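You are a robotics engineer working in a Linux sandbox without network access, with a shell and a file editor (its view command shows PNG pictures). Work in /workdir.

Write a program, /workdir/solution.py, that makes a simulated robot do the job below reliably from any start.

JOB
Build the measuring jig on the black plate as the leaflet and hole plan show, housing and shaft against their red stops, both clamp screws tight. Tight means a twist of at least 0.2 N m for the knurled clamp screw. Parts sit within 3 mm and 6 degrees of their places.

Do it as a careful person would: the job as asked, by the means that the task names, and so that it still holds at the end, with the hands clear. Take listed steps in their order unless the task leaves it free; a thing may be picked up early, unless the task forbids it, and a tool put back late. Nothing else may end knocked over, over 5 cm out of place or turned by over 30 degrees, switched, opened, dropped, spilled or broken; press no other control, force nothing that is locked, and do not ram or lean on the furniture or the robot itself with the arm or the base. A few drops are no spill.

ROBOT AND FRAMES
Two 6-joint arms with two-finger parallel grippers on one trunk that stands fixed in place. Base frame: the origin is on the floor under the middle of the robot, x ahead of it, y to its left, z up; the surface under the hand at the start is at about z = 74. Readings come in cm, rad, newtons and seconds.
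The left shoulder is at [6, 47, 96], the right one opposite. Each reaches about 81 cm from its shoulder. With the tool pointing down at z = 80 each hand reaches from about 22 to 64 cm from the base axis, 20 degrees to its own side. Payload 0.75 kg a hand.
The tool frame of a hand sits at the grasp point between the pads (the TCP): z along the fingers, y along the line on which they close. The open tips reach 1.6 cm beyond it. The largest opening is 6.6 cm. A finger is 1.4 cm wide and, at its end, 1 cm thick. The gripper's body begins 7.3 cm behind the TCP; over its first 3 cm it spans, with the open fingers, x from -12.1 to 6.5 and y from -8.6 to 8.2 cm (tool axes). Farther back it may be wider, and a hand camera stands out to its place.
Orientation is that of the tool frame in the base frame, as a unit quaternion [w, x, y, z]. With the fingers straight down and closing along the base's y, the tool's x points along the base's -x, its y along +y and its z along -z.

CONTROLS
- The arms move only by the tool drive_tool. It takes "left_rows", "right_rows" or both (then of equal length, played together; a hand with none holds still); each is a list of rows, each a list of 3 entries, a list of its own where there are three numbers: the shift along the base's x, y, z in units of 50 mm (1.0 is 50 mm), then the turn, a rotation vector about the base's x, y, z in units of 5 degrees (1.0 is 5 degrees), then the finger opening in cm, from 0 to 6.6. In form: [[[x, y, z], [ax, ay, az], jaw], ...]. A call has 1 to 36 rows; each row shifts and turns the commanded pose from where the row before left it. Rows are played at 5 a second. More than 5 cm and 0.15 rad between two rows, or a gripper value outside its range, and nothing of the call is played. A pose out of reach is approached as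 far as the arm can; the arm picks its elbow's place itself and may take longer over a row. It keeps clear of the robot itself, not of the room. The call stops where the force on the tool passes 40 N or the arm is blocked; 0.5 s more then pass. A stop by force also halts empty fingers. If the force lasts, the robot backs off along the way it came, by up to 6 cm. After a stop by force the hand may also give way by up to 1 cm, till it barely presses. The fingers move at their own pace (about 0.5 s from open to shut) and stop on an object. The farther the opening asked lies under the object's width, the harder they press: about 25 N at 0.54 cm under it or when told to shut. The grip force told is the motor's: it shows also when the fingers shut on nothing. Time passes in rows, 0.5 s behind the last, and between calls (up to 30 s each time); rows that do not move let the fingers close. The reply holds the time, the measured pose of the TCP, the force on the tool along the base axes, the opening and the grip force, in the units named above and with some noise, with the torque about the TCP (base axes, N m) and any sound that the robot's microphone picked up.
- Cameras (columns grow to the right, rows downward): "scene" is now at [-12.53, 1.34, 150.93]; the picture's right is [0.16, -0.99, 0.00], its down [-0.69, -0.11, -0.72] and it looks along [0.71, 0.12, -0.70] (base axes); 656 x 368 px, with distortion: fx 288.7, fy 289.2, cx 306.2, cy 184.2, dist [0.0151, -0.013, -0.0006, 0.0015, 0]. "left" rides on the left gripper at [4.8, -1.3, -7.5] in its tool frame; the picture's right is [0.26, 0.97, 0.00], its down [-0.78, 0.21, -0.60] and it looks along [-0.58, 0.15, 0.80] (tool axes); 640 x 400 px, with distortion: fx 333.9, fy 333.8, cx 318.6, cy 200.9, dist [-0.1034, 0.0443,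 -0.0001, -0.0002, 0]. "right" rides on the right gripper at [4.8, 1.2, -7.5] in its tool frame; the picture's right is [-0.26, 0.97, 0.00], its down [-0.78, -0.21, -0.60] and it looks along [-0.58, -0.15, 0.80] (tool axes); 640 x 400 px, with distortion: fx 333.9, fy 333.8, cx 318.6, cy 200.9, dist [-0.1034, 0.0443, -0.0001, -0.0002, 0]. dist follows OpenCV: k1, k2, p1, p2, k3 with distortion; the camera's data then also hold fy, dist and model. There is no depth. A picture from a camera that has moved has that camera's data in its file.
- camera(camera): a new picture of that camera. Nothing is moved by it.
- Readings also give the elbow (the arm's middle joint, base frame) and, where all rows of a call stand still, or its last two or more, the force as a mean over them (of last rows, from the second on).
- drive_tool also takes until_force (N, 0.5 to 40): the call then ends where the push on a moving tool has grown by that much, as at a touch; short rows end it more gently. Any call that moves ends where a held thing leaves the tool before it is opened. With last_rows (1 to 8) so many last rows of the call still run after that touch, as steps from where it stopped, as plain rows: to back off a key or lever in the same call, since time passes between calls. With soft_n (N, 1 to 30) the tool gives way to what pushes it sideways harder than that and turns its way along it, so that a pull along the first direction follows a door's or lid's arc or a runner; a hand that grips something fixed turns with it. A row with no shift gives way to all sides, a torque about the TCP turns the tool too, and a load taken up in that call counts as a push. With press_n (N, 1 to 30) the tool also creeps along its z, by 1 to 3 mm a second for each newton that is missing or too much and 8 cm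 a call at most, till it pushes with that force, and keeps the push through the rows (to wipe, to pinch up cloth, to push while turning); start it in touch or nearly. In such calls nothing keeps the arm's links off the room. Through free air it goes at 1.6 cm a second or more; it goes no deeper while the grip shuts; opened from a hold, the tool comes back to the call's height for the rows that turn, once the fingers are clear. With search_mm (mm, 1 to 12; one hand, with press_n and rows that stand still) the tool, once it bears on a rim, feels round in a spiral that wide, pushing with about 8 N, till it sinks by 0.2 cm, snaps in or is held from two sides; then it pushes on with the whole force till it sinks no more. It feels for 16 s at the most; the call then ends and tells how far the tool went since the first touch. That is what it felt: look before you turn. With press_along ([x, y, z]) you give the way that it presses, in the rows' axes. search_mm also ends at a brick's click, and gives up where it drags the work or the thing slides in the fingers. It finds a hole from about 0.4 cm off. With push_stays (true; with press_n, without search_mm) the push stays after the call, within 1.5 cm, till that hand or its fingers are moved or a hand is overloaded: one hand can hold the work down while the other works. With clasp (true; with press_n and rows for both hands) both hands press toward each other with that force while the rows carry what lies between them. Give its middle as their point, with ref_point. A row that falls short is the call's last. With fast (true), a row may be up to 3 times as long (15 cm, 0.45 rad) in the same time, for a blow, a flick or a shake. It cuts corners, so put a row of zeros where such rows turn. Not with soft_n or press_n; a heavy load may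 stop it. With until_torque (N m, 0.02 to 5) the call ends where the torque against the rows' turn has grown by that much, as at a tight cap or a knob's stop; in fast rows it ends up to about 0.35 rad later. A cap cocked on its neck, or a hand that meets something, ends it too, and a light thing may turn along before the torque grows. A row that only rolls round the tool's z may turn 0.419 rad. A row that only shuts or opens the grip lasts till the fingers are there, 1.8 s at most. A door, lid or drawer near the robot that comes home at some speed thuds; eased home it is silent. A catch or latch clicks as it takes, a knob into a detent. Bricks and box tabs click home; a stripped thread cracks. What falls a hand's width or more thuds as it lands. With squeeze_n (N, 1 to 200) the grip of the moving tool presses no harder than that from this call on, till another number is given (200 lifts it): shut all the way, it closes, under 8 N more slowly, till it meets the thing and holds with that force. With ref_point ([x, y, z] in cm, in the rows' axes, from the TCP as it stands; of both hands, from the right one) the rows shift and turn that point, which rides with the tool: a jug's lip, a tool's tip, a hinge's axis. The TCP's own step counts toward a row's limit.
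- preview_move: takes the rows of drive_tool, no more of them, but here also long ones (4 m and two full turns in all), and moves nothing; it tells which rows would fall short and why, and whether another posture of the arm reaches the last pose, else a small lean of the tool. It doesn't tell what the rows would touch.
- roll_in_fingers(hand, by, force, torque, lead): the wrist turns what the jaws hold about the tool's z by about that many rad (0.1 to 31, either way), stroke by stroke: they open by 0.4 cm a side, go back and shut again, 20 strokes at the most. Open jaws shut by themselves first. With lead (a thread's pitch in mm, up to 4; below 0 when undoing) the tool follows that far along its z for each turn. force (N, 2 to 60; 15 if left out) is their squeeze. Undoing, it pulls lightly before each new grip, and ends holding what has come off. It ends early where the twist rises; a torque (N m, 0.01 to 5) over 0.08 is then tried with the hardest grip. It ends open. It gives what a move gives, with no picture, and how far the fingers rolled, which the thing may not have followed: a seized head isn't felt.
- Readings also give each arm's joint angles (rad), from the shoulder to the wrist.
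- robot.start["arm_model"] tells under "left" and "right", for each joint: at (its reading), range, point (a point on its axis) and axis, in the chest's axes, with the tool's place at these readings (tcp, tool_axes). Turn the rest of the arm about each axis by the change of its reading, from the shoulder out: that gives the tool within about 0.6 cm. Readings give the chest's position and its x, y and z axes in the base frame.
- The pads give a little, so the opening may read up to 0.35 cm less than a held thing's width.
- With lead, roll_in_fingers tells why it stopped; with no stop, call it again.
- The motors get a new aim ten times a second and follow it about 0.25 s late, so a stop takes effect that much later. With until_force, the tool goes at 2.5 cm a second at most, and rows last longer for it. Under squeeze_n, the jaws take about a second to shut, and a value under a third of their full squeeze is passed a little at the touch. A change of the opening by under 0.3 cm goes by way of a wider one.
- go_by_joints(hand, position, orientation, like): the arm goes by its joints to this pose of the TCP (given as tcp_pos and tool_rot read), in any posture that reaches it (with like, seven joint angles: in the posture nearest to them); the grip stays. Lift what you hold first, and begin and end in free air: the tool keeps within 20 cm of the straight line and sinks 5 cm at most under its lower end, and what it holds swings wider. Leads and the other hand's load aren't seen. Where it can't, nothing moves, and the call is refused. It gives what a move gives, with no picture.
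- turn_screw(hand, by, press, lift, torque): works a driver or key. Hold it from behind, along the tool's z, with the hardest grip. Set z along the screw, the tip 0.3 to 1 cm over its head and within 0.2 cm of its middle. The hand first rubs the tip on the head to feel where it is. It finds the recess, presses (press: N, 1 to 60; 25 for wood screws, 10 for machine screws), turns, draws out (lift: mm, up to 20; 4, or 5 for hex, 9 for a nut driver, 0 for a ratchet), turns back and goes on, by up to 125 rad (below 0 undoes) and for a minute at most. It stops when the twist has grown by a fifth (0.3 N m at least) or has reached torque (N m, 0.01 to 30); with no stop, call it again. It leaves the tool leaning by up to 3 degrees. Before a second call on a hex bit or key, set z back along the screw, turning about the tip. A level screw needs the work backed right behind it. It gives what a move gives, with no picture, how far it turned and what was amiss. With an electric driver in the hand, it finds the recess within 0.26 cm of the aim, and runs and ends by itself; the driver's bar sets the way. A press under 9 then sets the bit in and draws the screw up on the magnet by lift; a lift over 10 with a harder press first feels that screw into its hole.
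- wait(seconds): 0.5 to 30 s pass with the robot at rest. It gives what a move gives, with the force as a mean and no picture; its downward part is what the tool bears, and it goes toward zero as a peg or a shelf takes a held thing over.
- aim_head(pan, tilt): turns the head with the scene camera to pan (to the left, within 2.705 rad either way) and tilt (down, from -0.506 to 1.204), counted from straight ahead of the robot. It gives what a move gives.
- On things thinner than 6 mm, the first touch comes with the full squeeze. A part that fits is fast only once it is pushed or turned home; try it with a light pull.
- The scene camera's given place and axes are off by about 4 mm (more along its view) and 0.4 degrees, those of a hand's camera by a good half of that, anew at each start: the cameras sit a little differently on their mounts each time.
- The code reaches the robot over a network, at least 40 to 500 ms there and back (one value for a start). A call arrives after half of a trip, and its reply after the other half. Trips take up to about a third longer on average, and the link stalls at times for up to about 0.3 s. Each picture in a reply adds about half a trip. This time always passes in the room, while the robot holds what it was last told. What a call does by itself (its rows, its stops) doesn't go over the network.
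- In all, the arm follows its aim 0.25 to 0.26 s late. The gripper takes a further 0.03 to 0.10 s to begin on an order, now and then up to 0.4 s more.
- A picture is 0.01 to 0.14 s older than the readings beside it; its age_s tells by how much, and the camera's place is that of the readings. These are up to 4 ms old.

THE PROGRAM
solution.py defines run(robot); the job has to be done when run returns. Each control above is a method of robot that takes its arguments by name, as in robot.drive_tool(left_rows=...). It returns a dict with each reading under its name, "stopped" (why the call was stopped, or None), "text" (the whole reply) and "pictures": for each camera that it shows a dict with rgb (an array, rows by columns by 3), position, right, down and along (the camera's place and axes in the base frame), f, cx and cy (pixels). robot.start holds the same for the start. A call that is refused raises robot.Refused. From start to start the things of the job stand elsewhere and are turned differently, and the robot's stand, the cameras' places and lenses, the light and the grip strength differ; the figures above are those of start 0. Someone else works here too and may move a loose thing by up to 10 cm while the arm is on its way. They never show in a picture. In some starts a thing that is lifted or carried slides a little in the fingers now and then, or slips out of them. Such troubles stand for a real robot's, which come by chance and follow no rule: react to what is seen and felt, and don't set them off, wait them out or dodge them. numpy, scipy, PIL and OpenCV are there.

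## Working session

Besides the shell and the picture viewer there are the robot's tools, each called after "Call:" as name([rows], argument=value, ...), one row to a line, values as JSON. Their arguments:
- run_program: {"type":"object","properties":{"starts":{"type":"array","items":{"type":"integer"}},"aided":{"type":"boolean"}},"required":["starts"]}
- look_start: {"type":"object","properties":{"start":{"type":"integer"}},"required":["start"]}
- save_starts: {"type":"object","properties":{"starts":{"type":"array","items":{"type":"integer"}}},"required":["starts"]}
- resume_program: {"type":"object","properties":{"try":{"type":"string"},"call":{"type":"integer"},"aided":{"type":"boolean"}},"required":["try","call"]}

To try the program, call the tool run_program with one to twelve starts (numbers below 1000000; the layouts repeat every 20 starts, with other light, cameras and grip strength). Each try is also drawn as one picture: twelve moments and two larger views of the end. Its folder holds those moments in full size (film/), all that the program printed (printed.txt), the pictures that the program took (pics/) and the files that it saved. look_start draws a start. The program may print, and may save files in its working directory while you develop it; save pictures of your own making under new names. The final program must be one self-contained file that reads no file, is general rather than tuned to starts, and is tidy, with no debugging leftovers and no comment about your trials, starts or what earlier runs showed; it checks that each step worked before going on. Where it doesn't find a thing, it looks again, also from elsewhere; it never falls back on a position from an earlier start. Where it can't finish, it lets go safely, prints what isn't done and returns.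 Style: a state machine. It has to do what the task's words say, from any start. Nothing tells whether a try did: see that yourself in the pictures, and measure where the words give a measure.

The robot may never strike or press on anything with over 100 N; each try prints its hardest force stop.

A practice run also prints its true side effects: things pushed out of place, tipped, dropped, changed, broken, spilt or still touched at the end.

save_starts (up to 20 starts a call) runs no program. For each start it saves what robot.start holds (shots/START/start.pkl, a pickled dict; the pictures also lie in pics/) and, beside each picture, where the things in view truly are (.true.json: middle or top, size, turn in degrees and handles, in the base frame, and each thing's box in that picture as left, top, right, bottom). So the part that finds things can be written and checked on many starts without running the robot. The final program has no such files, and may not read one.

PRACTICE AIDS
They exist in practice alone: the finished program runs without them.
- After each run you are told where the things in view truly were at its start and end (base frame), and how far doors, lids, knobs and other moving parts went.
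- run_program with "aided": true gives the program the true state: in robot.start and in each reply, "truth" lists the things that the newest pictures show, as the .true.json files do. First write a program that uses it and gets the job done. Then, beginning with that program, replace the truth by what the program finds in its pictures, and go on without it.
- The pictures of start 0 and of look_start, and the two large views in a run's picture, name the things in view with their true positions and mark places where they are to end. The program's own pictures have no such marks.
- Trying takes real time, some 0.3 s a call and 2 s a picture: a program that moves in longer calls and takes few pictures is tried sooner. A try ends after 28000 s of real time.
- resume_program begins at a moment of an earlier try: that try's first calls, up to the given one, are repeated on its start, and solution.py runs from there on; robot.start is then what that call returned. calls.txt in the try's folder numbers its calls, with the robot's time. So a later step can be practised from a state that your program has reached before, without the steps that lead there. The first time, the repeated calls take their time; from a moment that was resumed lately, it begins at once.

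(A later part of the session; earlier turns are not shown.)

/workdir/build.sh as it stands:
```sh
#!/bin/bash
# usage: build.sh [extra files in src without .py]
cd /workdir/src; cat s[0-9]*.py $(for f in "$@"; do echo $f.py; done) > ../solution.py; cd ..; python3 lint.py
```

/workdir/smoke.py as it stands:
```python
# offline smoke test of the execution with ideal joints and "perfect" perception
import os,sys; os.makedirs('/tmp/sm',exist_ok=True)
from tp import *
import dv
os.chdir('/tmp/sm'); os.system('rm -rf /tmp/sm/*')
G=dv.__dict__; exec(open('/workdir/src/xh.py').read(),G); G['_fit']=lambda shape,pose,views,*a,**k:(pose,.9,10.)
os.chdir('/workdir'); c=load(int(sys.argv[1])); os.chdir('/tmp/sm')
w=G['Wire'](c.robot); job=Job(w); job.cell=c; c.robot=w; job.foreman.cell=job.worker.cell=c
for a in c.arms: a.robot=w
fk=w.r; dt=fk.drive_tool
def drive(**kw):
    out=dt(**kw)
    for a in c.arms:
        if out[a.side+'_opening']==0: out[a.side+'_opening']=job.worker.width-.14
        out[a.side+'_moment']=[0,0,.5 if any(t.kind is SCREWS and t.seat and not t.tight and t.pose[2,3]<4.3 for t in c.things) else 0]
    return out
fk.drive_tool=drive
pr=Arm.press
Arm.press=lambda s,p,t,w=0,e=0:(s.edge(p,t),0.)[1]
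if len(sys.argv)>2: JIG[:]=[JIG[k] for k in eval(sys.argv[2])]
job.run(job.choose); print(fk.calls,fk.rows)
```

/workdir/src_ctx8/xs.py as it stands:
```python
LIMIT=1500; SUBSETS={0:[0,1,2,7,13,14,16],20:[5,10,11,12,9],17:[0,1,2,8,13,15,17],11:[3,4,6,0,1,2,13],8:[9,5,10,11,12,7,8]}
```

```bash
cd /workdir; cat src/s50_cell.py; cat src/s42_kinds.py
```

```text
# ---------------------------------------------------------------------------------------------
# The robot among the things: safe ways and good places to look from
# ---------------------------------------------------------------------------------------------

TABLE_HEIGHT = 74.0
SKY = 9.0
PARKED = np.array([0.0, -0.15, 2.1, 0.0, 1.19, 0.0])


def headings():
    """Orientations of the tool to look with, for an arm that reaches out along x."""
    angles = np.vstack([grid([0], [0], np.arange(0, 360, 40)),
                        grid([0, -50, 50, -100, 100], [22, 42], np.arange(0, 360, 40))]) * DEG
    return turn(Z, angles[:, 0]) @ turn(Y, -angles[:, 1]) @ FINGERS_DOWN @ turn(Z, angles[:, 2] + angles[:, 0])


HEADINGS = headings()


def within_limits(joints, margin=0.0):
    return ((joints >= JOINT_LOW + margin) & (joints <= JOINT_HIGH - margin)).all(-1)


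def joint_path(arm, stations):
    """Readings from one station to the next, a row apart; slower toward the end."""
    path = []
    for start, end in zip(stations[:-1], stations[1:]):
        probe = arm.tool(np.linspace(start, end, 6))
        steps = gap(probe[:-1], probe[1:])
        count = max(length(steps[:, :3]).sum() / 3.8, length(steps[:, 3:]).sum() / 0.125, np.abs(end - start).max() / 0.15)
        path += list(np.linspace(start, end, int(count) + 2)[1:])
    before = path[-2] if len(path) > 1 else stations[0]
    return np.array(path[:-1] + [0.3 * before + 0.7 * path[-1], path[-1]])


class Cell:
    """Only one arm is out at a time; the other is parked over its own side of the table."""

    def __init__(self, robot):
        self.robot = robot
        self.arms = [Arm(robot, side) for side in ('left', 'right')]
        for arm in self.arms:
            arm.base = shift(z=TABLE - TABLE_HEIGHT)
        self.calibration, self.working = None, None
        self.sheets, self.things, self.views = [], [], []
        self.mat, self.seen_mat, self.lost = None, PLATE.corners[:, :2], None

    def bodies(self, but=None):
        return bodies_of(thing for thing in self.things if thing is not but)

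    def walls(self, arm):
        """What stands higher than the work."""
        base = self.arms[0].base
        bodies = [(SHEET, pose) for pose in self.sheets] + [(DECK, base)] + [(TURRET, base @ one.shoulder) for one in self.arms]
        return bodies + [(PARKED_ARM, base @ one.shoulder) for one in self.arms if one is not arm]

    def outline(self, arm):
        """Points of the hand and of what it holds, and the room that they need."""
        points, needs = hand_points(arm.opening)
        if arm.held is None:
            return points, needs
        skin = apply(arm.grip, arm.held.shape.skin[::3])
        return np.vstack([points, skin]), np.r_[needs, np.full(len(skin), 0.1)]

    def rise(self, arm):
        """Lift the hand above the work: straight up, or else from the shoulder."""
        missing = SKY - apply(arm.tool(), self.outline(arm)[0])[:, Z].min()
        if missing > 1.0:
            path = arm.line(shift(z=missing) @ arm.tool(), 1.5)
            if not within_limits(path, -0.08).all():
                path = np.linspace(arm.joints, arm.joints - [0, missing / 40, 0, 0, 0, 0], len(path) + 1)[1:]
            arm.insist(arm.follow(path, learn=False) or not arm.reply['stopped'])

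    def travel(self, arm, goal):
        """Go to these readings through the free air above the work."""
        if self.working not in (None, arm):
            self.park(self.working)
        self.working = arm
        self.rise(arm)
        if not arm.aim_known:
            arm.find_aim()
        points, needs = self.outline(arm)
        ends = np.array([arm.joints, goal])
        raised, folded = ends - [0, 0.17, 0, 0, 0, 0], ends.copy()
        folded[:, 1:3] = PARKED[1:3] - [0.1, 0.2]
        ways = []
        for vias in ([], raised[:1], raised[1:], raised, folded[:1], folded[1:], folded):
            path = joint_path(arm, [ends[0], *vias, goal])
            room = clearance(arm.tool(np.vstack([ends[0], path])), points, needs + 1.5, self.walls(arm), SKY - 2.5)
            ways.append((min(room.min() - min(room[0], room[-1], 0) + 0.4, 0), -len(ways), path))
            if ways[-1][0] == 0:
                break
        shortfall, _, path = max(ways, key=lambda way: way[:2])
        if shortfall < -1.2:
            raise Setback('no free way for the %s arm' % arm.side)
        arm.insist(arm.follow(path))

    def park(self, arm):
        self.working = arm
        arm.trim = np.zeros(6)
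        self.travel(arm, PARKED)
        self.working = None

    def draw_back(self):
        """From the start poses: fold each arm toward its own shoulder first, then swing it out."""
        for arm in self.arms:
            arm.find_aim()
            arm.follow(joint_path(arm, [arm.joints, np.r_[arm.joints[0], PARKED[1:]] - [0, 0.05, 0.1, 0, 0, 0]]), learn=False)
        for arm in self.arms:
            self.park(arm)

    def head_view(self, base):
        picture = self.robot.camera(camera='scene')['pictures']['scene']
        return View(picture, base @ camera_pose(picture))

    def find_work(self):
        """Find the plate, the sheets and the mat with the head camera, make the plate the world, and
        calibrate both arms on it."""
        for pan, tilt in ((0, 0.8), (0.3, 0.72), (-0.3, 0.72), (0, 0.6), (0, 0.95)):
            self.robot.aim_head(pan=pan, tilt=tilt)
            view = self.head_view(np.eye(4))
            plate = find_plate(view, TABLE_HEIGHT)
            sheets = [] if plate is None else find_sheets(view, plate)
            if len(sheets) == 2:
                break
        else:
            raise Setback('the plate and its sheets do not show')
        self.calibration, self.views = Calibration(self.arms, inverse(plate)), []
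        for arm in self.arms:
            self.sheets = [arm.base @ sheet for sheet in sheets]
            self.calibrate(arm)
        view.pose = arm.base @ view.pose
        self.sheets, self.mat = [arm.base @ sheet for sheet in sheets], mat_outline(bare_mat([view]), self.seen_mat)

    def viewpoints(self, arm, targets, distance, margin=0.0):
        """Readings from which the hand's camera looks down at one of the targets from about that far."""
        away = targets - place(arm.foot(arm.base, arm.errors))
        tools = (turn(Z, np.arctan2(away[:, Y], away[:, X]))[:, None] @ HEADINGS).reshape(-1, 4, 4)
        cameras = tools @ arm.lens()
        along = cameras[:, :3, Z]
        tools[:, :3, 3] = np.repeat(targets, len(HEADINGS), 0) - distance * along - place(cameras)
        points, needs = (values[::4] for values in hand_points(FULL_OPENING))
        lowest = tools[:, Z, 3] + (tools[:, Z, :3] @ points.T).min(1)
        tools[:, :3, 3] += along * (np.maximum(SKY + margin - lowest, 0) / np.minimum(along[:, Z], -0.1))[:, None]
        joints = arm.joints_for(tools)
        good = within_limits(joints, 0.1) & (along[:, Z] < -0.55)
        good[good] = clearance(tools[good], points, needs + 2 + margin, self.walls(arm), TABLE - 5) > 0
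        return joints[good]

    def sights(self, arm, tools, spots, opening=FULL_OPENING):
        """For each pose of the tool and each spot: how well the spot shows, and the direction to it."""
        local = apply(inverse(tools), spots)
        camera = Camera(self.robot.start['pictures'][arm.side], arm.lens())
        seen = camera.inside(camera.pixels(local), 25)
        seen[seen] = ~hidden(finger_bodies(np.eye(4), opening), place(camera.pose), local[seen], 0.3)
        sight = spots - place(tools @ camera.pose)[:, None]
        return seen * np.minimum((22 / length(sight)) ** 2, 1.5) * ramp(-unit(sight)[..., Z], 0.35, 0.65), unit(sight)

    def look_from(self, arm, joints):
        self.travel(arm, joints)
        arm.set_jaw(FULL_OPENING, 1 if arm.opening > FULL_OPENING - 0.3 else 4)
        return HandView(arm)

    def sight_plate(self, view):
        """Add the view to the calibration if it shows the plate's rings."""
        settled = self.calibration.count(view.arm) >= 3
        guess = view.pose if settled else guess_from_lattice(view)
        found = None if guess is None else pose_from_rings(view, guess, PLAIN_HOLES, (1.0, 0.05), 8)
        if found is not None:
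            self.calibration.add(view.arm, *found[:2])
            for one in self.views + [view]:
                one.update()

    def calibrate(self, arm, wanted=5):
        """Look at the plate from postures that differ as much as they can."""
        taken = []
        while self.calibration.count(arm) < wanted:
            if len(taken) == 3 * wanted:
                raise Setback('the %s camera does not find the holes of the plate' % arm.side)
            rough = self.calibration.count(arm) < 2
            joints = self.viewpoints(arm, grid([-2, 2], [-4, 0, 4], [0]), 25 if rough else 20, 6 if rough else 1)
            quality = self.sights(arm, arm.tool(joints), PLAIN_HOLES)[0].sum(1)
            merit = np.minimum(quality / quality.max(), 1.0 if rough else 0.65) * 6 - 0.25 * length(joints - arm.joints)
            if taken:
                merit += np.minimum(length((joints[:, None] - taken) * [2, 2, 2, 1.5, 1.5, 0.7]).min(1), 2.0)
            taken.append(joints[merit.argmax()])
            view = self.look_from(arm, taken[-1])
            self.sight_plate(view)
            self.views.append(view)

    def plan_views(self, spots, count, interest=1.0, seen=1.0, arms=None, distance=27.0):
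        """The (arm, readings) that add most to what the views so far, where `seen`, show of these spots."""
        targets = spots[np.unique((spots / 10).round(), axis=0, return_index=True)[1]] if len(spots) > 20 else spots.mean(0)[None]
        targets = targets + RANDOM.normal(size=targets.shape) * [1, 1, 0]
        choices = [(arm, self.viewpoints(arm, targets, distance)) for arm in arms or self.arms]
        choices = [(arm, joints[::len(joints) // 500 + 1]) for arm, joints in choices if len(joints)]
        if not choices:
            raise Setback('there is no place to look from')
        weights, ways = map(np.concatenate, zip(*[self.sights(arm, arm.tool(joints), spots) for arm, joints in choices]))
        choices = [(arm, one) for arm, joints in choices for one in joints]
        ease = np.array([(1.0 if self.working in (None, arm) else 0.8) / (1 + 0.03 * np.abs(one[3:] - PARKED[3:]).sum())
                         for arm, one in choices])
        known = np.tile(0.08 * np.eye(3), (len(spots), 1, 1))

        def learn(weight, way):
            known[:] += weight[:, None, None] * (np.eye(3) - way[:, :, None] * way[:, None, :])

        for view in self.views:
            weight, way = self.sights(view.arm, view.tool[None], spots)
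            learn(weight[0] * seen, way[0])
        chosen = []
        for _ in range(count):
            doubt = np.linalg.inv(known)
            gains = np.log1p(weights * (np.trace(doubt, 0, 1, 2) - np.einsum('csi,sij,csj->cs', ways, doubt, ways, optimize=True)))
            best = ((gains * interest).sum(1) * ease).argmax()
            learn(weights[best], ways[best])
            chosen.append(choices[best])
        return sorted(chosen, key=lambda choice: (choice[0] is not self.working, choice[0].side, abs(choice[1][0])))

    def open_mat(self, step):
        """Points over the mat, a little beyond its seen edges, that lie before the sheets and in reach."""
        spots = grid(np.arange(-40, 50, step), np.arange(-80, 80, step), [TABLE + 1])
        good = within(self.mat, spots, -1)
        good &= np.min([length(spots - place(arm.base @ arm.shoulder)) for arm in self.arms], 0) < 78
        for sheet in self.sheets:
            local = apply(inverse(sheet), spots)
            good &= (local[:, X] < -1) | ((np.abs(local[:, Y]) > 22) & (local[:, X] < 4))
        return spots[good]

    def glance(self, spots):
        """How much each spot calls for a closer look, judged by the head camera."""
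        if self.working:
            self.park(self.working)
        view = self.head_view(self.arms[0].base)
        clues = Clues(view, self.mat, self.walls(None), 1.0)
        for shape, pose in self.bodies():
            clues.explain(shape, pose, 'grey')
        around = (spots[:, None] + grid(*[np.linspace(-2, 2, 9)] * 2, [0])).reshape(-1, 3)
        weight, bare = clues.weigh(around, 'mat')[0], seen_as(view, table_cover(view))(around)
        clear = weight * (hidden(self.bodies(), place(view.pose), around, 1.0) == 0) > 0
        strange = ((bare < 0.5) * clear).reshape(len(spots), -1).sum(1)
        return 0.02 + 0.25 * (1 - clear.reshape(len(spots), -1).mean(1)) + np.interp(strange, [0, 4, 50, 81], [0, 1, 1, 0.3])

    def forget(self, thing):
        """The thing has to be found anew; most likely it is near where it was."""
        self.things.remove(thing)
        self.lost = thing

    def lacking(self, kinds):
        return [kind for kind in kinds if sum(thing.kind is kind for thing in self.things) < kind.count]

    def search(self, kinds, near=None, rounds=6):
        """Look until all things of these kinds are known: first around a place, if one is given, then
        everywhere, and again from other sides where something shows that isn't recognised."""
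        doubts = []
        for attempt in range(rounds):
            spots, centre, reach = self.open_mat(3.5), np.zeros(2), np.array([45.0, 75.0])
            if near is not None and attempt < 2:
                spots, centre, reach = spots[length(spots[:, :2] - near[:2]) < 13], near[:2], 18.0
                interest, count = 1 / (1 + (length(spots[:, :2] - centre) / 7) ** 2), 2
            else:
                interest, count = self.glance(spots), 3 if self.things else 10
            doubtful = np.any([length(spots[:, :2] - doubt) < 3 for doubt in doubts[:3]] + [np.zeros(len(spots), bool)], 0)
            plan = self.plan_views(spots, count, interest + 2 * doubtful, 1 - 0.8 * doubtful, distance=24 if doubts else 27)
            self.views += [self.look_from(arm, joints) for arm, joints in plan]
            if not self.things:
                bare = bare_mat(self.views)
                self.sheets = [settle_sheet(sheet, bare) for sheet in self.sheets]
            self.seen_mat = mat_outline(bare_mat(self.views), self.seen_mat)
            clues = [Clues(view, self.seen_mat, self.walls(view.arm)) for view in self.views]
            found, doubts = find_things(clues, self.things, centre, reach)
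            self.things += found
            LOG('search', attempt, len(self.views), [kind.name for kind in self.lacking(kinds)], np.array(doubts[:4]).round().tolist())
            if not self.lacking(kinds):
                return
        raise Setback('not found: ' + ', '.join(kind.name for kind in self.lacking(kinds)))


# ---------------------------------------------------------------------------------------------
# The kinds of things, the ways to hold them, and their places in the jig
# ---------------------------------------------------------------------------------------------

UPRIGHT, ON_SIDE, ON_FACE, UPSIDE_DOWN = np.eye(4), turn(Y, 90 * DEG), turn(X, 90 * DEG), turn(Y, np.pi)
FINGERS_DOWN = turn(Y, np.pi)
ROUND, HALF_TURNS = turn(Z, np.arange(0, 360, 15) * DEG), turn(Z, [0, np.pi])
RANDOM = np.random.default_rng(1)
PAD = np.array([0.25, 0.0, 1.0])
JAW_ROOM = 1.2
STOP_LEAN = 0.075
SCREW_STANDING, SCREW_SEATED, THREAD_PITCH = 4.8, 4.1, 0.125
LEANS = np.union1d(np.linspace(-135, 135, 25), [-39.5, 39.5])
STEEP, ANY_LEAN = LEANS[np.abs(LEANS) < 50], np.union1d(LEANS, np.linspace(-168.75, 180, 32))


def grips(x, z, width, cost=0.0, spins=(0,), leans=LEANS, depths=slice(3)):
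    """The (tool pose, width, cost) of ways to take a thing by this point of it. The fingers close
    along its y, turned by a spin; they lean away from its z, and hold it more or less near their ends."""
    return [(shift(x, 0, z) @ turn(Z, spin * DEG) @ turn(Y, lean * DEG) @ FINGERS_DOWN @ shift(*-PAD) @ shift(z=-short),
             width, cost + risk)
            for spin in spins for lean in leans for short, risk in ((0, 0), (0.35, 0.4), (0.62, 1.2))[depths]]


class Kind:
    """`lies` are the ways in which it comes to rest, `twins` the poses in which it looks the same.
    Its `stances` are the twins and, at a cost, poses `askew` from which it rights itself."""

    def __init__(self, name, shape, colour, count, lies, twins, holds=(), spigot=0.0, mass=0.03, askew=()):
        self.name, self.shape, self.colour, self.count = name, shape, colour, count
        self.lies, self.twins, self.spigot, self.mass = lies, np.array(twins), spigot, mass
        self.round, self.loose = len(twins) > 2, len(holds) > 0
        self.stances = np.vstack([self.twins] + [self.twins @ pose for pose in askew])
        self.stance_costs = np.where(np.arange(len(self.stances)) < len(twins), 0.0, 2.5)
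        points = RANDOM.uniform(shape.corners.min(0) - 1.3, shape.corners.max(0) + 1.3, (12000, 3))
        depth = -shape.distance(points)
        self.filling = points[(depth > 0.05) & (depth < 0.4)][:90]
        self.halo = points[(depth < -0.3) & (depth > -1.0)][:90]
        self.feet = shape.skin[RANDOM.permutation(len(shape.skin))[:70]]
        holds = [hold for hold in holds if shape.distance(apply(hold[0], hand_points(hold[1] + 0.1)[0])).min() > 0]
        self.holds, self.widths, self.hold_costs = (np.array([hold[k] for hold in holds]) for k in range(3))

    def levelled(self, pose):
        """The same pose; for a round thing, turned about its axis till its y is level."""
        return pose @ turn(Z, np.arctan2(pose[Z, Y], pose[Z, X])) if self.round else pose

    def nearest_twin(self, pose, other):
        """Of the poses that look like this one, the one that is turned most like the other."""
        poses = pose @ self.twins
        best = poses[np.einsum('tij,ij->t', poses[:, :3, :3], other[:3, :3]).argmax()]
        rest = inverse(best) @ other
        return best @ turn(Z, np.arctan2(rest[Y, X] - rest[X, Y], rest[X, X] + rest[Y, Y])) if self.round else best


class Thing:
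    """`seat` is the place in the jig that it has been put in, if any. A screw's `twists` are those of its strokes."""

    def __init__(self, kind, pose):
        self.kind, self.shape, self.pose = kind, kind.shape, pose
        self.seat, self.mishaps, self.shoves = None, 0, 0
        self.twists, self.tight = [], False

    def middle(self):
        return apply(self.pose, self.shape.centre[None])[0]


PIN_RACKS = Kind('pin rack', PIN_RACK, 'grey', 1, [UPRIGHT], HALF_TURNS)
SCREW_RACKS = Kind('screw rack', SCREW_RACK, 'grey', 1, [UPRIGHT], HALF_TURNS)
CRADLES = Kind('cradle', CRADLE, 'grey', 1, [UPRIGHT], HALF_TURNS)
RESTS = Kind('rest post', REST, 'blue', 3, [UPRIGHT, ON_SIDE, UPSIDE_DOWN], ROUND, grips(0, 1.2, 1.8, leans=ANY_LEAN), 1.2)
STOPS = Kind('stop pin', STOP, 'red', 4, [UPRIGHT, ON_SIDE], ROUND, grips(0, 2.0, 1.2) + grips(0, 3.3, 1.2, 0.4), 1.2)
HEELS = Kind('heel post', HEEL, 'green', 2, [UPRIGHT, ON_SIDE], ROUND, grips(0, 1.6, 1.6) + grips(0, 2.4, 1.6, 0.3), 1.2)
BALLS = Kind('reference ball', BALL, 'grey', 1, [UPRIGHT, ON_SIDE], ROUND,
             grips(0, 1.05, 1.8, leans=LEANS[np.abs(LEANS) > 30]) + grips(0, 1.05, 1.8, 1.5, leans=STEEP) + grips(0, 4.42, 2.0, 5.0), 1.2)
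VEES = Kind('vee block', VEE, 'grey', 2, [UPRIGHT, ON_SIDE, ON_FACE, UPSIDE_DOWN], HALF_TURNS,
            grips(0, 1.2, 1.4, 0, [0], ANY_LEAN) + grips(0, 1.5, 2.8, 0.2, [90], ANY_LEAN) + grips(0, 2.2, 2.8, 0.4, [90]), 1.2, 0.07)
SHAFTS = Kind('shaft', SHAFT, 'yellow', 1, [ON_SIDE], np.vstack([ROUND, UPSIDE_DOWN @ ROUND]),
              grips(0, 0, 2.4, leans=90 + STEEP), mass=0.23)
HOUSINGS = Kind('housing', HOUSING, 'grey', 1, [UPRIGHT], [UPRIGHT],
                grips(0, 2.45, 3.5, 0, range(0, 360, 15), STEEP, slice(1)), mass=0.26)
STRAPS = Kind('strap', STRAP, 'yellow', 2, [UPRIGHT, ON_FACE], [UPRIGHT, shift(z=1) @ turn(X, np.pi)],
              sum((grips(x, 0.97, 1.8, cost, [0, 180], STEEP) for x, cost in ((2, 0), (3.1, 0.5), (0, 0.7), (-2.2, 1.5))), []),
              mass=0.08, askew=shift(z=0.5) @ turn(X, [-0.1, 0.1]) @ shift(z=-0.5))
SCREWS = Kind('clamp screw', SCREW, 'grey', 2, [turn(Y, 81 * DEG), UPSIDE_DOWN], ROUND, grips(0, 1.5, 2.6, leans=ANY_LEAN), 3.7, 0.07)
LOOKALIKES = [(PIN_RACKS,), (HOUSINGS, CRADLES, SCREW_RACKS), (STOPS,), (RESTS,), (HEELS,), (SHAFTS, STRAPS),
              (HOUSINGS, CRADLES, SCREW_RACKS), (BALLS, SCREWS, VEES)]
ALL_KINDS = list(dict.fromkeys(sum(LOOKALIKES, ())))


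class Seat:
    """A pose for a thing. Its point `tip` leads the way; it enters a hole (or takes a pin) by `depth`. The
    thing comes down from `hover` above that, and in the end it is pushed along `push` against the `stops`."""

    def __init__(self, kind, pose, name, tip, depth=0.0, hover=1.2, push=(0, 0, 0), stops=()):
        self.kind, self.pose, self.name = kind, pose, name
        self.tip, self.depth, self.hover, self.push = shift(*tip), depth, hover, np.array(push, float)
        self.stops = np.reshape([HOLES[hole] + 2.8 * UP for hole in stops], (-1, 3))

    def miss(self, pose):
        """The step from this seat to a thing's pose."""
        return gap(self.kind.nearest_twin(self.pose, pose), pose)

    def gaps(self, pose):
        """How far a thing in this pose stays from each stop; below 0 it leans on the stop."""
        return self.kind.shape.distance(apply(inverse(pose), self.stops)) - 0.6

    def takes(self, pose, slack=0.0):
        """Whether a thing in this pose sits well enough, and against the stops."""
        miss = self.miss(pose)
        return (length(miss[:3]) < 0.22 + slack and length(miss[3:]) < 4 * DEG + slack / 2
                and (np.abs(self.gaps(pose) + STOP_LEAN) < 0.11 + slack).all())

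    def is_near(self, pose):
        """Whether a thing in this pose only needs a shove."""
        return len(self.stops) > 0 and (np.abs(self.miss(pose)) < [0.7, 0.7, 0.2, 0.06, 0.06, 0.14]).all()

    def bears(self, other):
        """Whether the thing in the other seat rests or leans on the thing in this one."""
        return JIG.index(other) > JIG.index(self) and any(
            one.kind.shape.distance(apply(inverse(one.pose) @ two.pose, two.kind.shape.skin)).min() < 0.2
            for one, two in ((self, other), (other, self)))


def in_hole(kind, hole, yaw=0.0):
    return Seat(kind, shift(*HOLES[hole]) @ turn(Z, yaw * DEG), hole, (0, 0, -kind.spigot), kind.spigot)


def on_heel(hole, yaw):
    return Seat(STRAPS, shift(*HOLES[hole]) @ shift(z=3.2) @ turn(Z, yaw * DEG), hole, (3, 0, 0), 0.6)


def on_thread(hole):
    """A screw that stands on the mouth of its thread."""
    return Seat(SCREWS, shift(*HOLES[hole]) @ shift(z=SCREW_STANDING), hole, (0, 0, -SCREW_STANDING), 4.2)


# The hole plan, in the order of the leaflet's steps.
JIG = ([in_hole(RESTS, hole) for hole in ('B3', 'B5', 'C4')]
       + [in_hole(STOPS, hole) for hole in ('A3', 'A5', 'A9', 'C2')]
       + [in_hole(HEELS, hole) for hole in ('B7', 'E4')]
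       + [in_hole(BALLS, 'E1'), in_hole(VEES, 'B9', 90), in_hole(VEES, 'D9', 90),
          Seat(SHAFTS, shift(0.37, -12, 3.0) @ ON_SIDE, 'the vees', (0, 0, 0), 0.0, 2.7, (1, 0, 0), ['A9']),
          Seat(HOUSINGS, shift(3.0, 4.3, 2.0) @ turn(Z, -90 * DEG), 'the rests', (0, 0, 0), 0.0, 3.0, (1, 1, 0), ['A3', 'A5', 'C2']),
          on_heel('B6', -90), on_heel('D4', 180), on_thread('B6'), on_thread('D4')])
```

```bash
cd /workdir; cat src/s20_arm.py; cat src/s10_geometry.py
```

```text
# ---------------------------------------------------------------------------------------------
# One arm: its calibrated model and a controller that allows for the friction in its joints
# ---------------------------------------------------------------------------------------------

FULL_OPENING = 6.6
READ_JOINTS = [0, 1, 3, 4, 5, 6]
SAGGING_JOINTS = [1, 2, 3, 4]
OFFSETS, LENS, SAG, FOOT = slice(0, 6), slice(6, 12), slice(12, 16), slice(16, 22)
ERROR_SPREAD = np.repeat([0.04, 0.18, 0.004, 0.002, 0.35, 0.005], [6, 3, 3, 4, 3, 3])
WAIST, UPPER_JOINT, ELBOW, EASY_JOINTS = 0, 1, 2, [0, 3, 4, 5]
WAG = 0.01
LAG_RANGE = np.array([0.006, 0.03, 0.02, 0.008, 0.008, 0.008])


class Setback(Exception):
    """A step did not work; the state machine looks again and tries anew."""


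def camera_pose(picture):
    """Where the robot says that the camera of this picture is, in the base frame."""
    axes = np.array([picture['right'], picture['down'], picture['along']]).T
    return pose_from(Rotation.from_matrix(axes).as_matrix(), picture['position'])


class Arm:
    """`errors` holds how far the joints' readings, the camera's mount and the arm's foot are off,
    and how much the links sag. `trim` is what the latest sight of the plate added to the joints."""

    def __init__(self, robot, side):
        self.robot, self.side = robot, side
        chest = np.array(robot.start['chest position'])
        self.shoulder = shift(*(chest + robot.start['arm_model'][side]['point'][1]))
        self.mount = inverse(self.read_tool(robot.start)) @ camera_pose(robot.start['pictures'][side])
        self.base = np.eye(4)
        self.errors, self.trim = np.zeros(len(ERROR_SPREAD)), np.zeros(6)
        self.load, self.jaw = 0.0, FULL_OPENING
        self.held, self.grip = None, None
        self.lag_learnt = np.zeros((2, 6))
        self.take(robot.start)
        self.aim, self.aim_known, self.elbow_rests = self.joints.copy(), False, False

    def read_tool(self, reply):
        w, x, y, z = reply[self.side + '_tool_rot']
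        return pose_from(Rotation.from_quat([x, y, z, w]).as_matrix(), reply[self.side + '_tcp_pos'])

    def take(self, reply):
        self.reply = reply
        self.joints = backward(inverse(self.shoulder) @ self.read_tool(reply))
        self.opening = reply[self.side + '_opening']

    def bending(self, joints, errors, load):
        angles = np.zeros(np.shape(joints)) + errors[OFFSETS]
        angles[..., SAGGING_JOINTS] += errors[SAG] * weight_torques(joints, load)[..., SAGGING_JOINTS]
        return angles

    def foot(self, base, errors):
        return nudged(base @ self.shoulder, errors[FOOT])

    def tool(self, joints=None):
        """True pose of the tool in the world at these readings."""
        joints = self.joints if joints is None else joints
        return self.foot(self.base, self.errors) @ forward(joints + self.trim + self.bending(joints, self.errors, self.load))

    def joints_for(self, tool):
        """The readings at which the tool truly has this pose."""
        true = backward(inverse(self.foot(self.base, self.errors)) @ tool)
        joints = true - self.trim - self.bending(true - self.errors[OFFSETS], self.errors, self.load)
        joints[..., 2] = np.where(true[..., 2] > 0, joints[..., 2], 0.0)
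        return joints

    def lens(self, errors=None):
        """True pose of the camera in the tool frame."""
        return nudged(self.mount, (self.errors if errors is None else errors)[LENS])

    def lag(self, joints, way):
        """How far the command must lie from the joints for them to slide the given way (-1 or 1); at 0
        friction holds them most surely."""
        torque = weight_torques(joints, self.load)
        middle = torque * [0, -2.65, -1.6, 0, -1.0, 0] + [0, -6, 0, 0, 0, 0]
        half = np.abs(torque) * [0, 1.45, 2.3, 0, 1.0, 0] + [2, 8.5, 1, 2.5, 2.5, 2.5]
        return (middle + way * half) / 1000 + (self.lag_learnt[1] * (1 + way) + self.lag_learnt[0] * (1 - way)) / 2

    def play(self, aims, jaws=None, **options):
        """Send the command through these joint angles, one to a row unless that is too long a step.
        Returns whether all rows were played."""
        jaws = np.full(len(aims), self.jaw) if jaws is None else jaws
        rows = []
        for aim, jaw in zip(aims, jaws):
            step = gap(forward(self.aim), forward(aim))
            count = int(max(length(step[:3]) / 4.5, length(step[3:]) / 0.14)) + 1
            poses = forward(np.linspace(self.aim, aim, count + 1))
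            rows += [[(s[:3] / 5).tolist(), (s[3:] / DEG / 5).tolist(), float(jaw)] for s in gap(poses[:-1], poses[1:])]
            self.aim = aim
        self.jaw = float(jaws[-1])
        for first in range(0, len(rows), 36):
            self.take(self.robot.drive_tool(**{self.side + '_rows': rows[first:first + 36]}, **options))
            if self.reply['stopped'] or any('out of reach' in key or 'fall' in key for key in self.reply):
                self.lose_aim()
                return False
        return True

    def lose_aim(self):
        self.aim = self.joints + self.lag(self.joints, 0)
        self.aim_known = False

    def find_aim(self):
        """In free air: set the command to a known pose close to where the hand is."""
        joints = np.clip(self.joints + self.lag(self.joints, -1), JOINT_LOW, JOINT_HIGH)
        tool = self.shoulder @ forward(joints)
        x, y, z, w = Rotation.from_matrix(tool[:3, :3]).as_quat()
        self.take(self.robot.go_by_joints(hand=self.side, position=place(tool).tolist(), orientation=[w, x, y, z],
                                          like=self.reply[self.side + '_joint angles']))
        self.aim, self.aim_known = joints, True

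    def follow(self, path, learn=True, **options):
        """Lead the joints through these readings. Each joint's slack is taken up before it turns."""
        before, self.elbow_rests = self.joints, False
        path = np.vstack([before, path])
        lag = np.clip(self.aim - before, self.lag(before, -1), self.lag(before, 1))
        aims, way = [], np.zeros(6)
        for k in range(1, len(path)):
            ahead = path[min(k + 2, len(path) - 1)] - path[k - 1]
            way = np.where(np.abs(ahead) > 0.0006, np.sign(ahead), way)
            lag = np.where(way != 0, self.lag(path[k], way), lag)
            if k == 1 and len(path) > 2:
                aims.append(before + lag)
            aims.append(path[k] + lag)
        if not self.play(aims + aims[-1:], **options):
            return False
        if learn:
            self.learn(path[-1], way)
        return True

    def learn(self, wanted, way):
        """After a move through free air: correct the lags by what the joints fell short."""
        miss = np.clip(wanted - self.joints, -0.01, 0.01) * [0.5, 0.6, 0.6, 0.4, 0.4, 0.4]
        self.lag_learnt = np.clip(self.lag_learnt + np.array([way < -0.9, way > 0.9]) * miss, -LAG_RANGE, LAG_RANGE)

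    def insist(self, played):
        if not played:
            raise Setback('the %s arm was stopped: %s' % (self.side, self.reply['stopped'] or 'out of reach'))

    def line(self, goal, pace=0.6):
        """Readings along the straight way from the tool's pose to the goal, `pace` cm to a row."""
        start = self.tool()
        step = gap(start, goal)
        count = int(max(length(step[:3]) / pace, length(step[3:]) / 0.1)) + 1
        return self.joints_for(np.array([nudged(start, step * k / count) for k in range(1, count + 1)]))

    def slide(self, goal, pace=0.6, **options):
        path = self.line(goal, pace)
        if (path[:, 2] < 0.15).any() or (np.abs(path[:, 5]) > 3.04).any():
            raise Setback('a move would leave the reach of the arm')
        self.insist(self.follow(path, **options))

    def edge(self, point, target, upright=True, learn=True, wag=0.0):
        """One small step of `point` (a pose in the tool frame) toward the target. The elbow rests, and
        so does the stiff shoulder unless the step is to go up or down. The waist may wag on the way."""
        now, free = self.tool() @ point, EASY_JOINTS + [UPPER_JOINT] if upright else EASY_JOINTS
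        rates = gap(now, self.tool(self.joints + 0.001 * np.eye(6)[free]) @ point) / 0.001
        weights = np.array([1, 1, 1 if upright else 0.1, 1.5, 1.5, 1.5])
        step = np.zeros(6)
        step[free] = np.linalg.lstsq(np.vstack([rates.T * weights[:, None], 0.6 * np.eye(len(free))]),
                                     np.r_[gap(now, target) * weights, np.zeros(len(free))], rcond=None)[0]
        way, wanted = np.clip(step / 0.002, -1, 1), self.joints + step
        if upright:
            way[UPPER_JOINT] = np.sign(step[UPPER_JOINT])
        if wag:
            way[WAIST] = 1
        aim = wanted + self.lag(wanted, way)
        aim[ELBOW] = self.aim[ELBOW] if self.elbow_rests else aim[ELBOW]
        self.insist(self.play(aim + np.outer([0, wag, 0, -wag, -wag, 0] if wag else [0, 0], np.eye(6)[WAIST])))
        self.elbow_rests = True
        if learn:
            self.learn(wanted, way)
        LOG('    edge', 'want', gap(now, target)[:3] * 10, 'left', gap(self.tool() @ point, target) * [10, 10, 10, 57, 57, 57], 'F', self.reply[self.side + '_ft_force'], 'dq', (wanted - self.joints) * 1000, learn, wag)

    def settle(self, point, target, across=0.1, height=0.12, tries=6):
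        """Correct until `point` is at the target, or the hand has come down on something."""
        heights = []
        for _ in range(tries):
            miss = gap(self.tool() @ point, target)
            heights.append(-miss[Z])
            if len(heights) > 2 and min(heights[-3:]) > max(height, heights[-3] - 0.06):
                break
            if length(miss[:2]) > 0.8 or length(miss[3:]) > 2.5 * DEG:
                self.slide(target @ inverse(point))
            elif abs(miss[Z]) > height or length(miss[:2]) > across:
                self.edge(point, target, abs(miss[Z]) > height)
            else:
                break

    def hoist(self, point, target):
        """Raise `point` to the height of the target, keeping it plumb under that."""
        for _ in range(9):
            below = gap(self.tool() @ point, target)[Z]
            if below > 0.15:
                self.edge(point, moved(target, min(1.0 - below, 0.2) * UP), learn=False)

    def press(self, point, target, wag=0.0, enough=-0.6):
        """Lower `point` straight toward the target till it sinks no more, or is low enough; returns how far
        above the target that is."""
        height, stalls = gap(target, self.tool() @ point)[Z], 0
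        while stalls < 3 and height > enough:
            lead = np.clip(0.6 * height, 0.3 + 0.1 * stalls, 0.7)
            self.edge(point, moved(target, (height - lead) * UP), learn=False, wag=wag * (stalls > 0 and height > 0.2))
            before, height = height, gap(target, self.tool() @ point)[Z]
            stalls = stalls + 1 + (height < 0.15) if before - height < 0.07 else 0
        return height

    def seek(self, point, mouth, short, aside, wag):
        """Draw `point` lightly over the surface, outward from `short` of the mouth of a hole, `aside` of it
        and wagging. Returns whether it has dropped in."""
        outward = unit((place(mouth) - place(self.base @ self.shoulder)) * [1, 1, 0])
        mouth, along, stalls = moved(mouth, aside * np.cross(UP, outward)), -short, 0
        self.settle(point, moved(mouth, along * outward + 0.3 * UP), 0.12, 0.22, 4)
        miss = gap(mouth, self.tool() @ point)
        for _ in range(14):
            height = miss[Z]
            self.edge(point, moved(mouth, along * outward + (height - 0.3 - 0.04 * min(stalls, 3)) * UP), learn=False, wag=wag * (height < 0.22))
            miss = gap(mouth, self.tool() @ point)
            LOG('      along %.2f at %.2f %.2f h %.2f' % (along, miss[:3] @ outward, np.cross(outward, miss[:3])[Z], miss[Z]))
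            if miss[Z] < -0.45:
                return True
            if height - miss[Z] < 0.07:
                stalls += 1
                along += 0.09 * (miss[Z] < 0.3)
                if stalls > 1 and max(along, miss[:3] @ outward) > 0.3:
                    break
        return False

    def relax(self):
        """Stop pushing on what the hand touches."""
        self.insist(self.play([self.joints + self.lag(self.joints, 0)] * 2))

    def set_jaw(self, opening, rows=3, **options):
        self.insist(self.play([self.aim] * rows, np.full(rows, opening), **options))
"""Builds the measuring jig on the hole plate with two soft arms and three cameras.

Lengths are in cm and angles in rad. Poses are 4x4 matrices, often stacked along leading axes.
The world frame is the plate's: origin in the middle of its top face, x away from the robot,
y to the left and z up.
"""
import collections
import itertools

import cv2
import numpy as np
from scipy.optimize import least_squares
from scipy.spatial import ConvexHull
from scipy.spatial.transform import Rotation

X, Y, Z = 0, 1, 2
DEG = np.pi / 180
UP = np.array([0.0, 0.0, 1.0])


# ---------------------------------------------------------------------------------------------
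# Geometry
# ---------------------------------------------------------------------------------------------

def turn(axis, angle):
    """Pose(s) that turn about one coordinate axis."""
    angle = np.asarray(angle, float)
    i, j = (axis + 1) % 3, (axis + 2) % 3
    out = np.zeros(angle.shape + (4, 4))
    out[..., axis, axis] = out[..., 3, 3] = 1
    out[..., i, i] = out[..., j, j] = np.cos(angle)
    out[..., j, i] = np.sin(angle)
    out[..., i, j] = -np.sin(angle)
    return out


def shift(x=0.0, y=0.0, z=0.0):
    """Pose(s) that only shift."""
    offset = np.stack(np.broadcast_arrays(x, y, z), -1)
    out = np.tile(np.eye(4), offset.shape[:-1] + (1, 1))
    out[..., :3, 3] = offset
    return out


def pose_from(rotation, position):
    out = shift(*position)
    out[:3, :3] = rotation
    return out


def place(pose):
    return pose[..., :3, 3]


def inverse(pose):
    out = np.zeros_like(pose)
    out[..., :3, :3] = np.swapaxes(pose[..., :3, :3], -1, -2)
    out[..., :3, 3] = -(out[..., :3, :3] @ pose[..., :3, 3:])[..., 0]
    out[..., 3, 3] = 1
    return out


def apply(pose, points):
    """Points (n, 3) carried by the pose(s)."""
    moved = pose[..., :3, :].reshape(-1, 4) @ np.vstack([np.transpose(points), np.ones(len(points))])
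    return np.swapaxes(moved.reshape(pose.shape[:-2] + (3, len(points))), -1, -2)


def moved(pose, offset):
    """The pose(s) shifted along the outer axes."""
    return shift(*np.moveaxis(offset, -1, 0)) @ pose


def nudged(pose, step):
    """The pose shifted by step[:3] and turned about its own origin by step[3:], in outer axes."""
    rotation = Rotation.from_rotvec(step[3:]).as_matrix()
    return pose_from(rotation @ pose[:3, :3], place(pose) + step[:3])


def gap(start, end):
    """The step for which nudged(start, step) is end."""
    rotation = end[..., :3, :3] @ np.swapaxes(start[..., :3, :3], -1, -2)
    return np.concatenate([place(end) - place(start), Rotation.from_matrix(rotation).as_rotvec()], -1)


def length(vectors):
    return np.sqrt(np.einsum('...i,...i', vectors, vectors))


def unit(vectors):
    return vectors / np.maximum(length(vectors), 1e-9)[..., None]


def first(items):
    return items[0]


def grid(*axes):
    """All combinations of the given values, one to a row."""
    return np.stack(np.meshgrid(*axes, indexing='ij'), -1).reshape(-1, len(axes)).astype(float)


class Lookup:
    """A function of space, worked out once on a lattice."""

    def __init__(self, function, low, high, step):
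        axes = [np.arange(a, b + step, step) for a, b in zip(low, high)]
        self.low, self.step, self.size = np.array(low), step, np.array([len(axis) for axis in axes])
        self.points = grid(*axes)
        self.values = function(self.points).reshape(self.size)

    def __call__(self, points):
        cells = [(points[..., axis] / self.step + (0.5 - low / self.step)).astype(int) for axis, low in enumerate(self.low)]
        return self.values.ravel()[np.ravel_multi_index(cells, self.size, mode='clip')]


# ---------------------------------------------------------------------------------------------
# Kinematics, in the frame of a shoulder. Joints: waist, upper arm from the vertical, bend of
# the elbow, roll of the forearm, pitch of the wrist, spin of the hand.
# ---------------------------------------------------------------------------------------------

UPPER_ARM, FOREARM, HAND = 30.594, 30.0, 19.97
ELBOW_CRANK = 0.1974
JOINT_LOW = np.array([-2.2, -1.2, 0.25, -2.0, 0.25, -2.98])
JOINT_HIGH = np.array([2.2, 1.41, 2.7, 2.0, 2.13, 2.98])
FLANGE = turn(Y, np.pi / 2)


def links(joints):
    """Poses of elbow, wrist and tool."""
    waist, upper, bend, roll, pitch, spin = np.moveaxis(joints, -1, 0)
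    elbow = turn(Z, waist) @ turn(Y, upper) @ shift(z=UPPER_ARM) @ turn(Y, bend - np.pi / 2)
    wrist = elbow @ shift(x=FOREARM) @ turn(X, roll)
    return elbow, wrist, wrist @ turn(Y, pitch) @ turn(X, spin) @ FLANGE @ shift(z=HAND)


def forward(joints):
    return links(joints)[2]


def backward(tool):
    """Joints for the tool pose(s); beyond the reach the elbow comes out straight."""
    wrist = place(tool) - HAND * tool[..., :3, Z]
    waist = np.arctan2(wrist[..., Y], wrist[..., X])
    span = np.clip(length(wrist), 1.0, UPPER_ARM + FOREARM)
    bend = np.arccos(np.clip((span ** 2 - UPPER_ARM ** 2 - FOREARM ** 2) / (2 * UPPER_ARM * FOREARM), -1, 1))
    upper = (np.arctan2(length(wrist[..., :2]), wrist[..., Z])
             - np.arctan2(FOREARM * np.sin(bend), UPPER_ARM + FOREARM * np.cos(bend)))
    rest = turn(Y, np.pi / 2 - upper - bend) @ turn(Z, -waist) @ tool @ FLANGE.T
    return np.stack([waist, upper, bend, np.arctan2(rest[..., 1, 0], -rest[..., 2, 0]),
                     np.arccos(np.clip(rest[..., 0, 0], -1, 1)), np.arctan2(rest[..., 0, 1], rest[..., 0, 2])], -1)


def weight_torques(joints, load=0.0):
    """Rough torque (N m) of the arm's weight and of a load (kg) about each joint."""
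    elbow, wrist, tool = links(joints)
    torques = np.zeros(np.shape(joints))
    weights = [(place(elbow) / 2, 0.8, 1), ((place(elbow) + place(wrist)) / 2, 0.75, 2),
               ((place(wrist) + place(tool)) / 2, 0.8, 4), (place(tool), load, 4)]
    axes = [(1, elbow[..., :3, Y], 0.0), (2, elbow[..., :3, Y], place(elbow)),
            (3, wrist[..., :3, X], place(wrist)), (4, wrist[..., :3, Y], place(wrist))]
    for (centre, mass, last), (joint, axis, pivot) in itertools.product(weights, axes):
        if joint <= last:
            lever = centre - pivot
            torques[..., joint] += 0.0981 * mass * (lever[..., X] * axis[..., Y] - lever[..., Y] * axis[..., X])
    return torques
```

```bash
cd /workdir; export OPENBLAS_NUM_THREADS=1; ./build.sh xh xs; cat src/xs.py; cat dv.py; cat fake.py; (time timeout 500 python3 -u smoke.py 0) 2>&1 | tail -15
```

```text
LIMIT=4800
import pickle,time,sys,glob
for f in sorted(glob.glob('/workdir/src/s[0-9]*.py')): exec(compile(open(f).read(),f,'exec'))
from show import sheet,plot
FULL_JIG=list(JIG)
np.set_printoptions(precision=2,suppress=True,linewidth=200)
def overlay(v,items,size=170,scale=3,at=None,bodies=()):
    at=apply(items[0][1],items[0][0].centre[None]) if at is None else np.array([at],float); c=np.clip(v.pixels(at)[0],0,v.size).round()
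    M=np.array([[scale,0,size*scale/2-c[0]*scale],[0,scale,size*scale/2-c[1]*scale]],float)
    im=cv2.warpAffine(v.rgb,M,(int(size*scale),int(size*scale)),flags=cv2.INTER_CUBIC)
    for shape,pose in items:
        e=Edges(v,shape,pose,bodies)
        for p,o in zip(v.pixels(apply(pose,e.points)),e.outline):
            u=M@np.r_[p,1]; cv2.circle(im,(int(u[0]*16),int(u[1]*16)),14,(255,0,255) if o else (255,255,0),-1,cv2.LINE_AA,4)
    return im[::-1,::-1]
def rect(v,z,xr,yr,ppc=30,step=1):
    xs=np.arange(xr[1],xr[0],-1/ppc); ys=np.arange(yr[1],yr[0],-1/ppc)
    px=v.pixels(grid(xs,ys,[z])).reshape(len(xs),len(ys),2); im=sample(v.rgb,px)*v.inside(px)[...,None]; im=np.ascontiguousarray(im,np.uint8)
    for a in np.arange(np.ceil(xr[0]),xr[1],step):
        for b in np.arange(np.ceil(yr[0]),yr[1],step):
            cv2.drawMarker(im,(int((yr[1]-b)*ppc),int((xr[1]-a)*ppc)),(255,0,0) if a%5==0 and b%5==0 else (255,0,255),cv2.MARKER_CROSS,7 if a%5==0 and b%5==0 else 3)
    for a in np.arange(np.ceil(xr[0]/5)*5,xr[1],5): cv2.putText(im,'%d'%a,(0,int((xr[1]-a)*ppc)+4),0,.45,(255,255,0))
    for b in np.arange(np.ceil(yr[0]/5)*5,yr[1],5): cv2.putText(im,'%d'%b,(int((yr[1]-b)*ppc)-8,len(xs)-4),0,.45,(255,255,0))
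    return im
# offline stand-in for the robot: ideal joints, blank pictures
from dv import *
class Fake:
    Refused=RuntimeError
    def __init__(s,start):
        s.start=start; s.reply=dict(start); s.reply['stopped']=None; s.calls=0; s.rows=0
        s.cmd={k:Arm.read_tool(type('a',(),dict(side=k)),start) for k in('left','right')}
        s.mount={k:inverse(s.cmd[k])@camera_pose(start['pictures'][k]) for k in s.cmd}
    def out(s):
        s.calls+=1
        for k,T in s.cmd.items():
            x,y,z,w=Rotation.from_matrix(T[:3,:3]).as_quat(); s.reply[k+'_tcp_pos']=place(T).tolist(); s.reply[k+'_tool_rot']=[w,x,y,z]
        return dict(s.reply)
    def drive_tool(s,**kw):
        for k in s.cmd:
            for a,b,j in kw.get(k+'_rows',[]):
                assert length(np.array(a))<=1 and length(np.array(b))*5*DEG<=.15,(a,b); s.rows+=1
                s.cmd[k]=nudged(s.cmd[k],np.r_[np.array(a)*5,np.array(b)*5*DEG]); s.reply[k+'_opening']=j
        return s.out()
    def go_by_joints(s,hand,position,orientation,like):
        w,x,y,z=orientation; s.cmd[hand]=pose_from(Rotation.from_quat([x,y,z,w]).as_matrix(),position); return s.out()
    def aim_head(s,**kw): return s.out()
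    def camera(s,camera):
        p=dict(s.start['pictures'][camera])
        if camera!='scene':
            C=s.cmd[camera]@s.mount[camera]; p.update(position=place(C),right=C[:3,0],down=C[:3,1],along=C[:3,2])
        return dict(pictures={camera:p})
Arm.lag=lambda s,j,w: np.zeros(6)
import json
CS={2:(56,-5),3:(41,0),4:(41,10),5:(41,10),13:(41,10),17:(41,10),6:(51,0),19:(51,0),10:(56,0),11:(41,20),16:(36,5)}
def centre(k): return np.r_[CS.get(k%20,(46,5)),76]
def thaw(path):
    D=pickle.load(open(path,'rb')); c=Cell(Fake(D['start'])); c.sheets,c.mat=D['sheets'],D['mat']; A={a.side:a for a in c.arms}
    for a in c.arms: a.base,a.errors=D['arms'][a.side]
    for side,p,j,o in D['views']:
        v=HandView.__new__(HandView); v.picture,v.arm,v.joints,v.opening=p,A[side],j,o; View.__init__(v,p,np.eye(4)); v.update(); c.views.append(v)
    c.seen_mat=D.get('seen_mat',c.seen_mat); K={k.name:k for g in LOOKALIKES for k in g}; c.things=[Thing(K[n],p) for n,p in D.get('things',[])]; return c
def truths(k):
    T={}
    for cam in('scene','left','right'):
        for t in json.load(open('/workdir/shots/%d/pics/000_%s.true.json'%(k%20,cam)))['things']: T[tuple(t['centre'])]=t
    return [(t['name'],np.array(t['centre'])-centre(k),t['yaw'],t['tilt']) for t in T.values()]
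           ~~~~~~~~~^^^^^^^^^^^^^^^^^^^^^^^^^^^^^
  File "/workdir/src/s20_arm.py", line 98, in play
    self.take(self.robot.drive_tool(**{self.side + '_rows': rows[first:first + 36]}, **options))
              ~~~~~~~~~~~~~~~~~~~~~^^^^^^^^^^^^^^^^^^^^^^^^^^^^^^^^^^^^^^^^^^^^^^^^^^^^^^^^^^^^
  File "<string>", line 18, in call
  File "/workdir/smoke.py", line 12, in drive
    out=dt(**kw)
  File "/workdir/fake.py", line 17, in drive_tool
    assert length(np.array(a))<=1 and length(np.array(b))*5*DEG<=.15,(a,b); s.rows+=1
           ^^^^^^^^^^^^^^^^^^^^^^^^^^^^^^^^^^^^^^^^^^^^^^^^^^^^^^^^^
AssertionError: ([0.9155040034392279, -1.011304641522821, 0.30188226948306324], [0.08852508562448788, -0.0007360549472465193, -0.02192867513024197])

real	0m7.580s
user	0m6.960s
sys	0m0.540s
```

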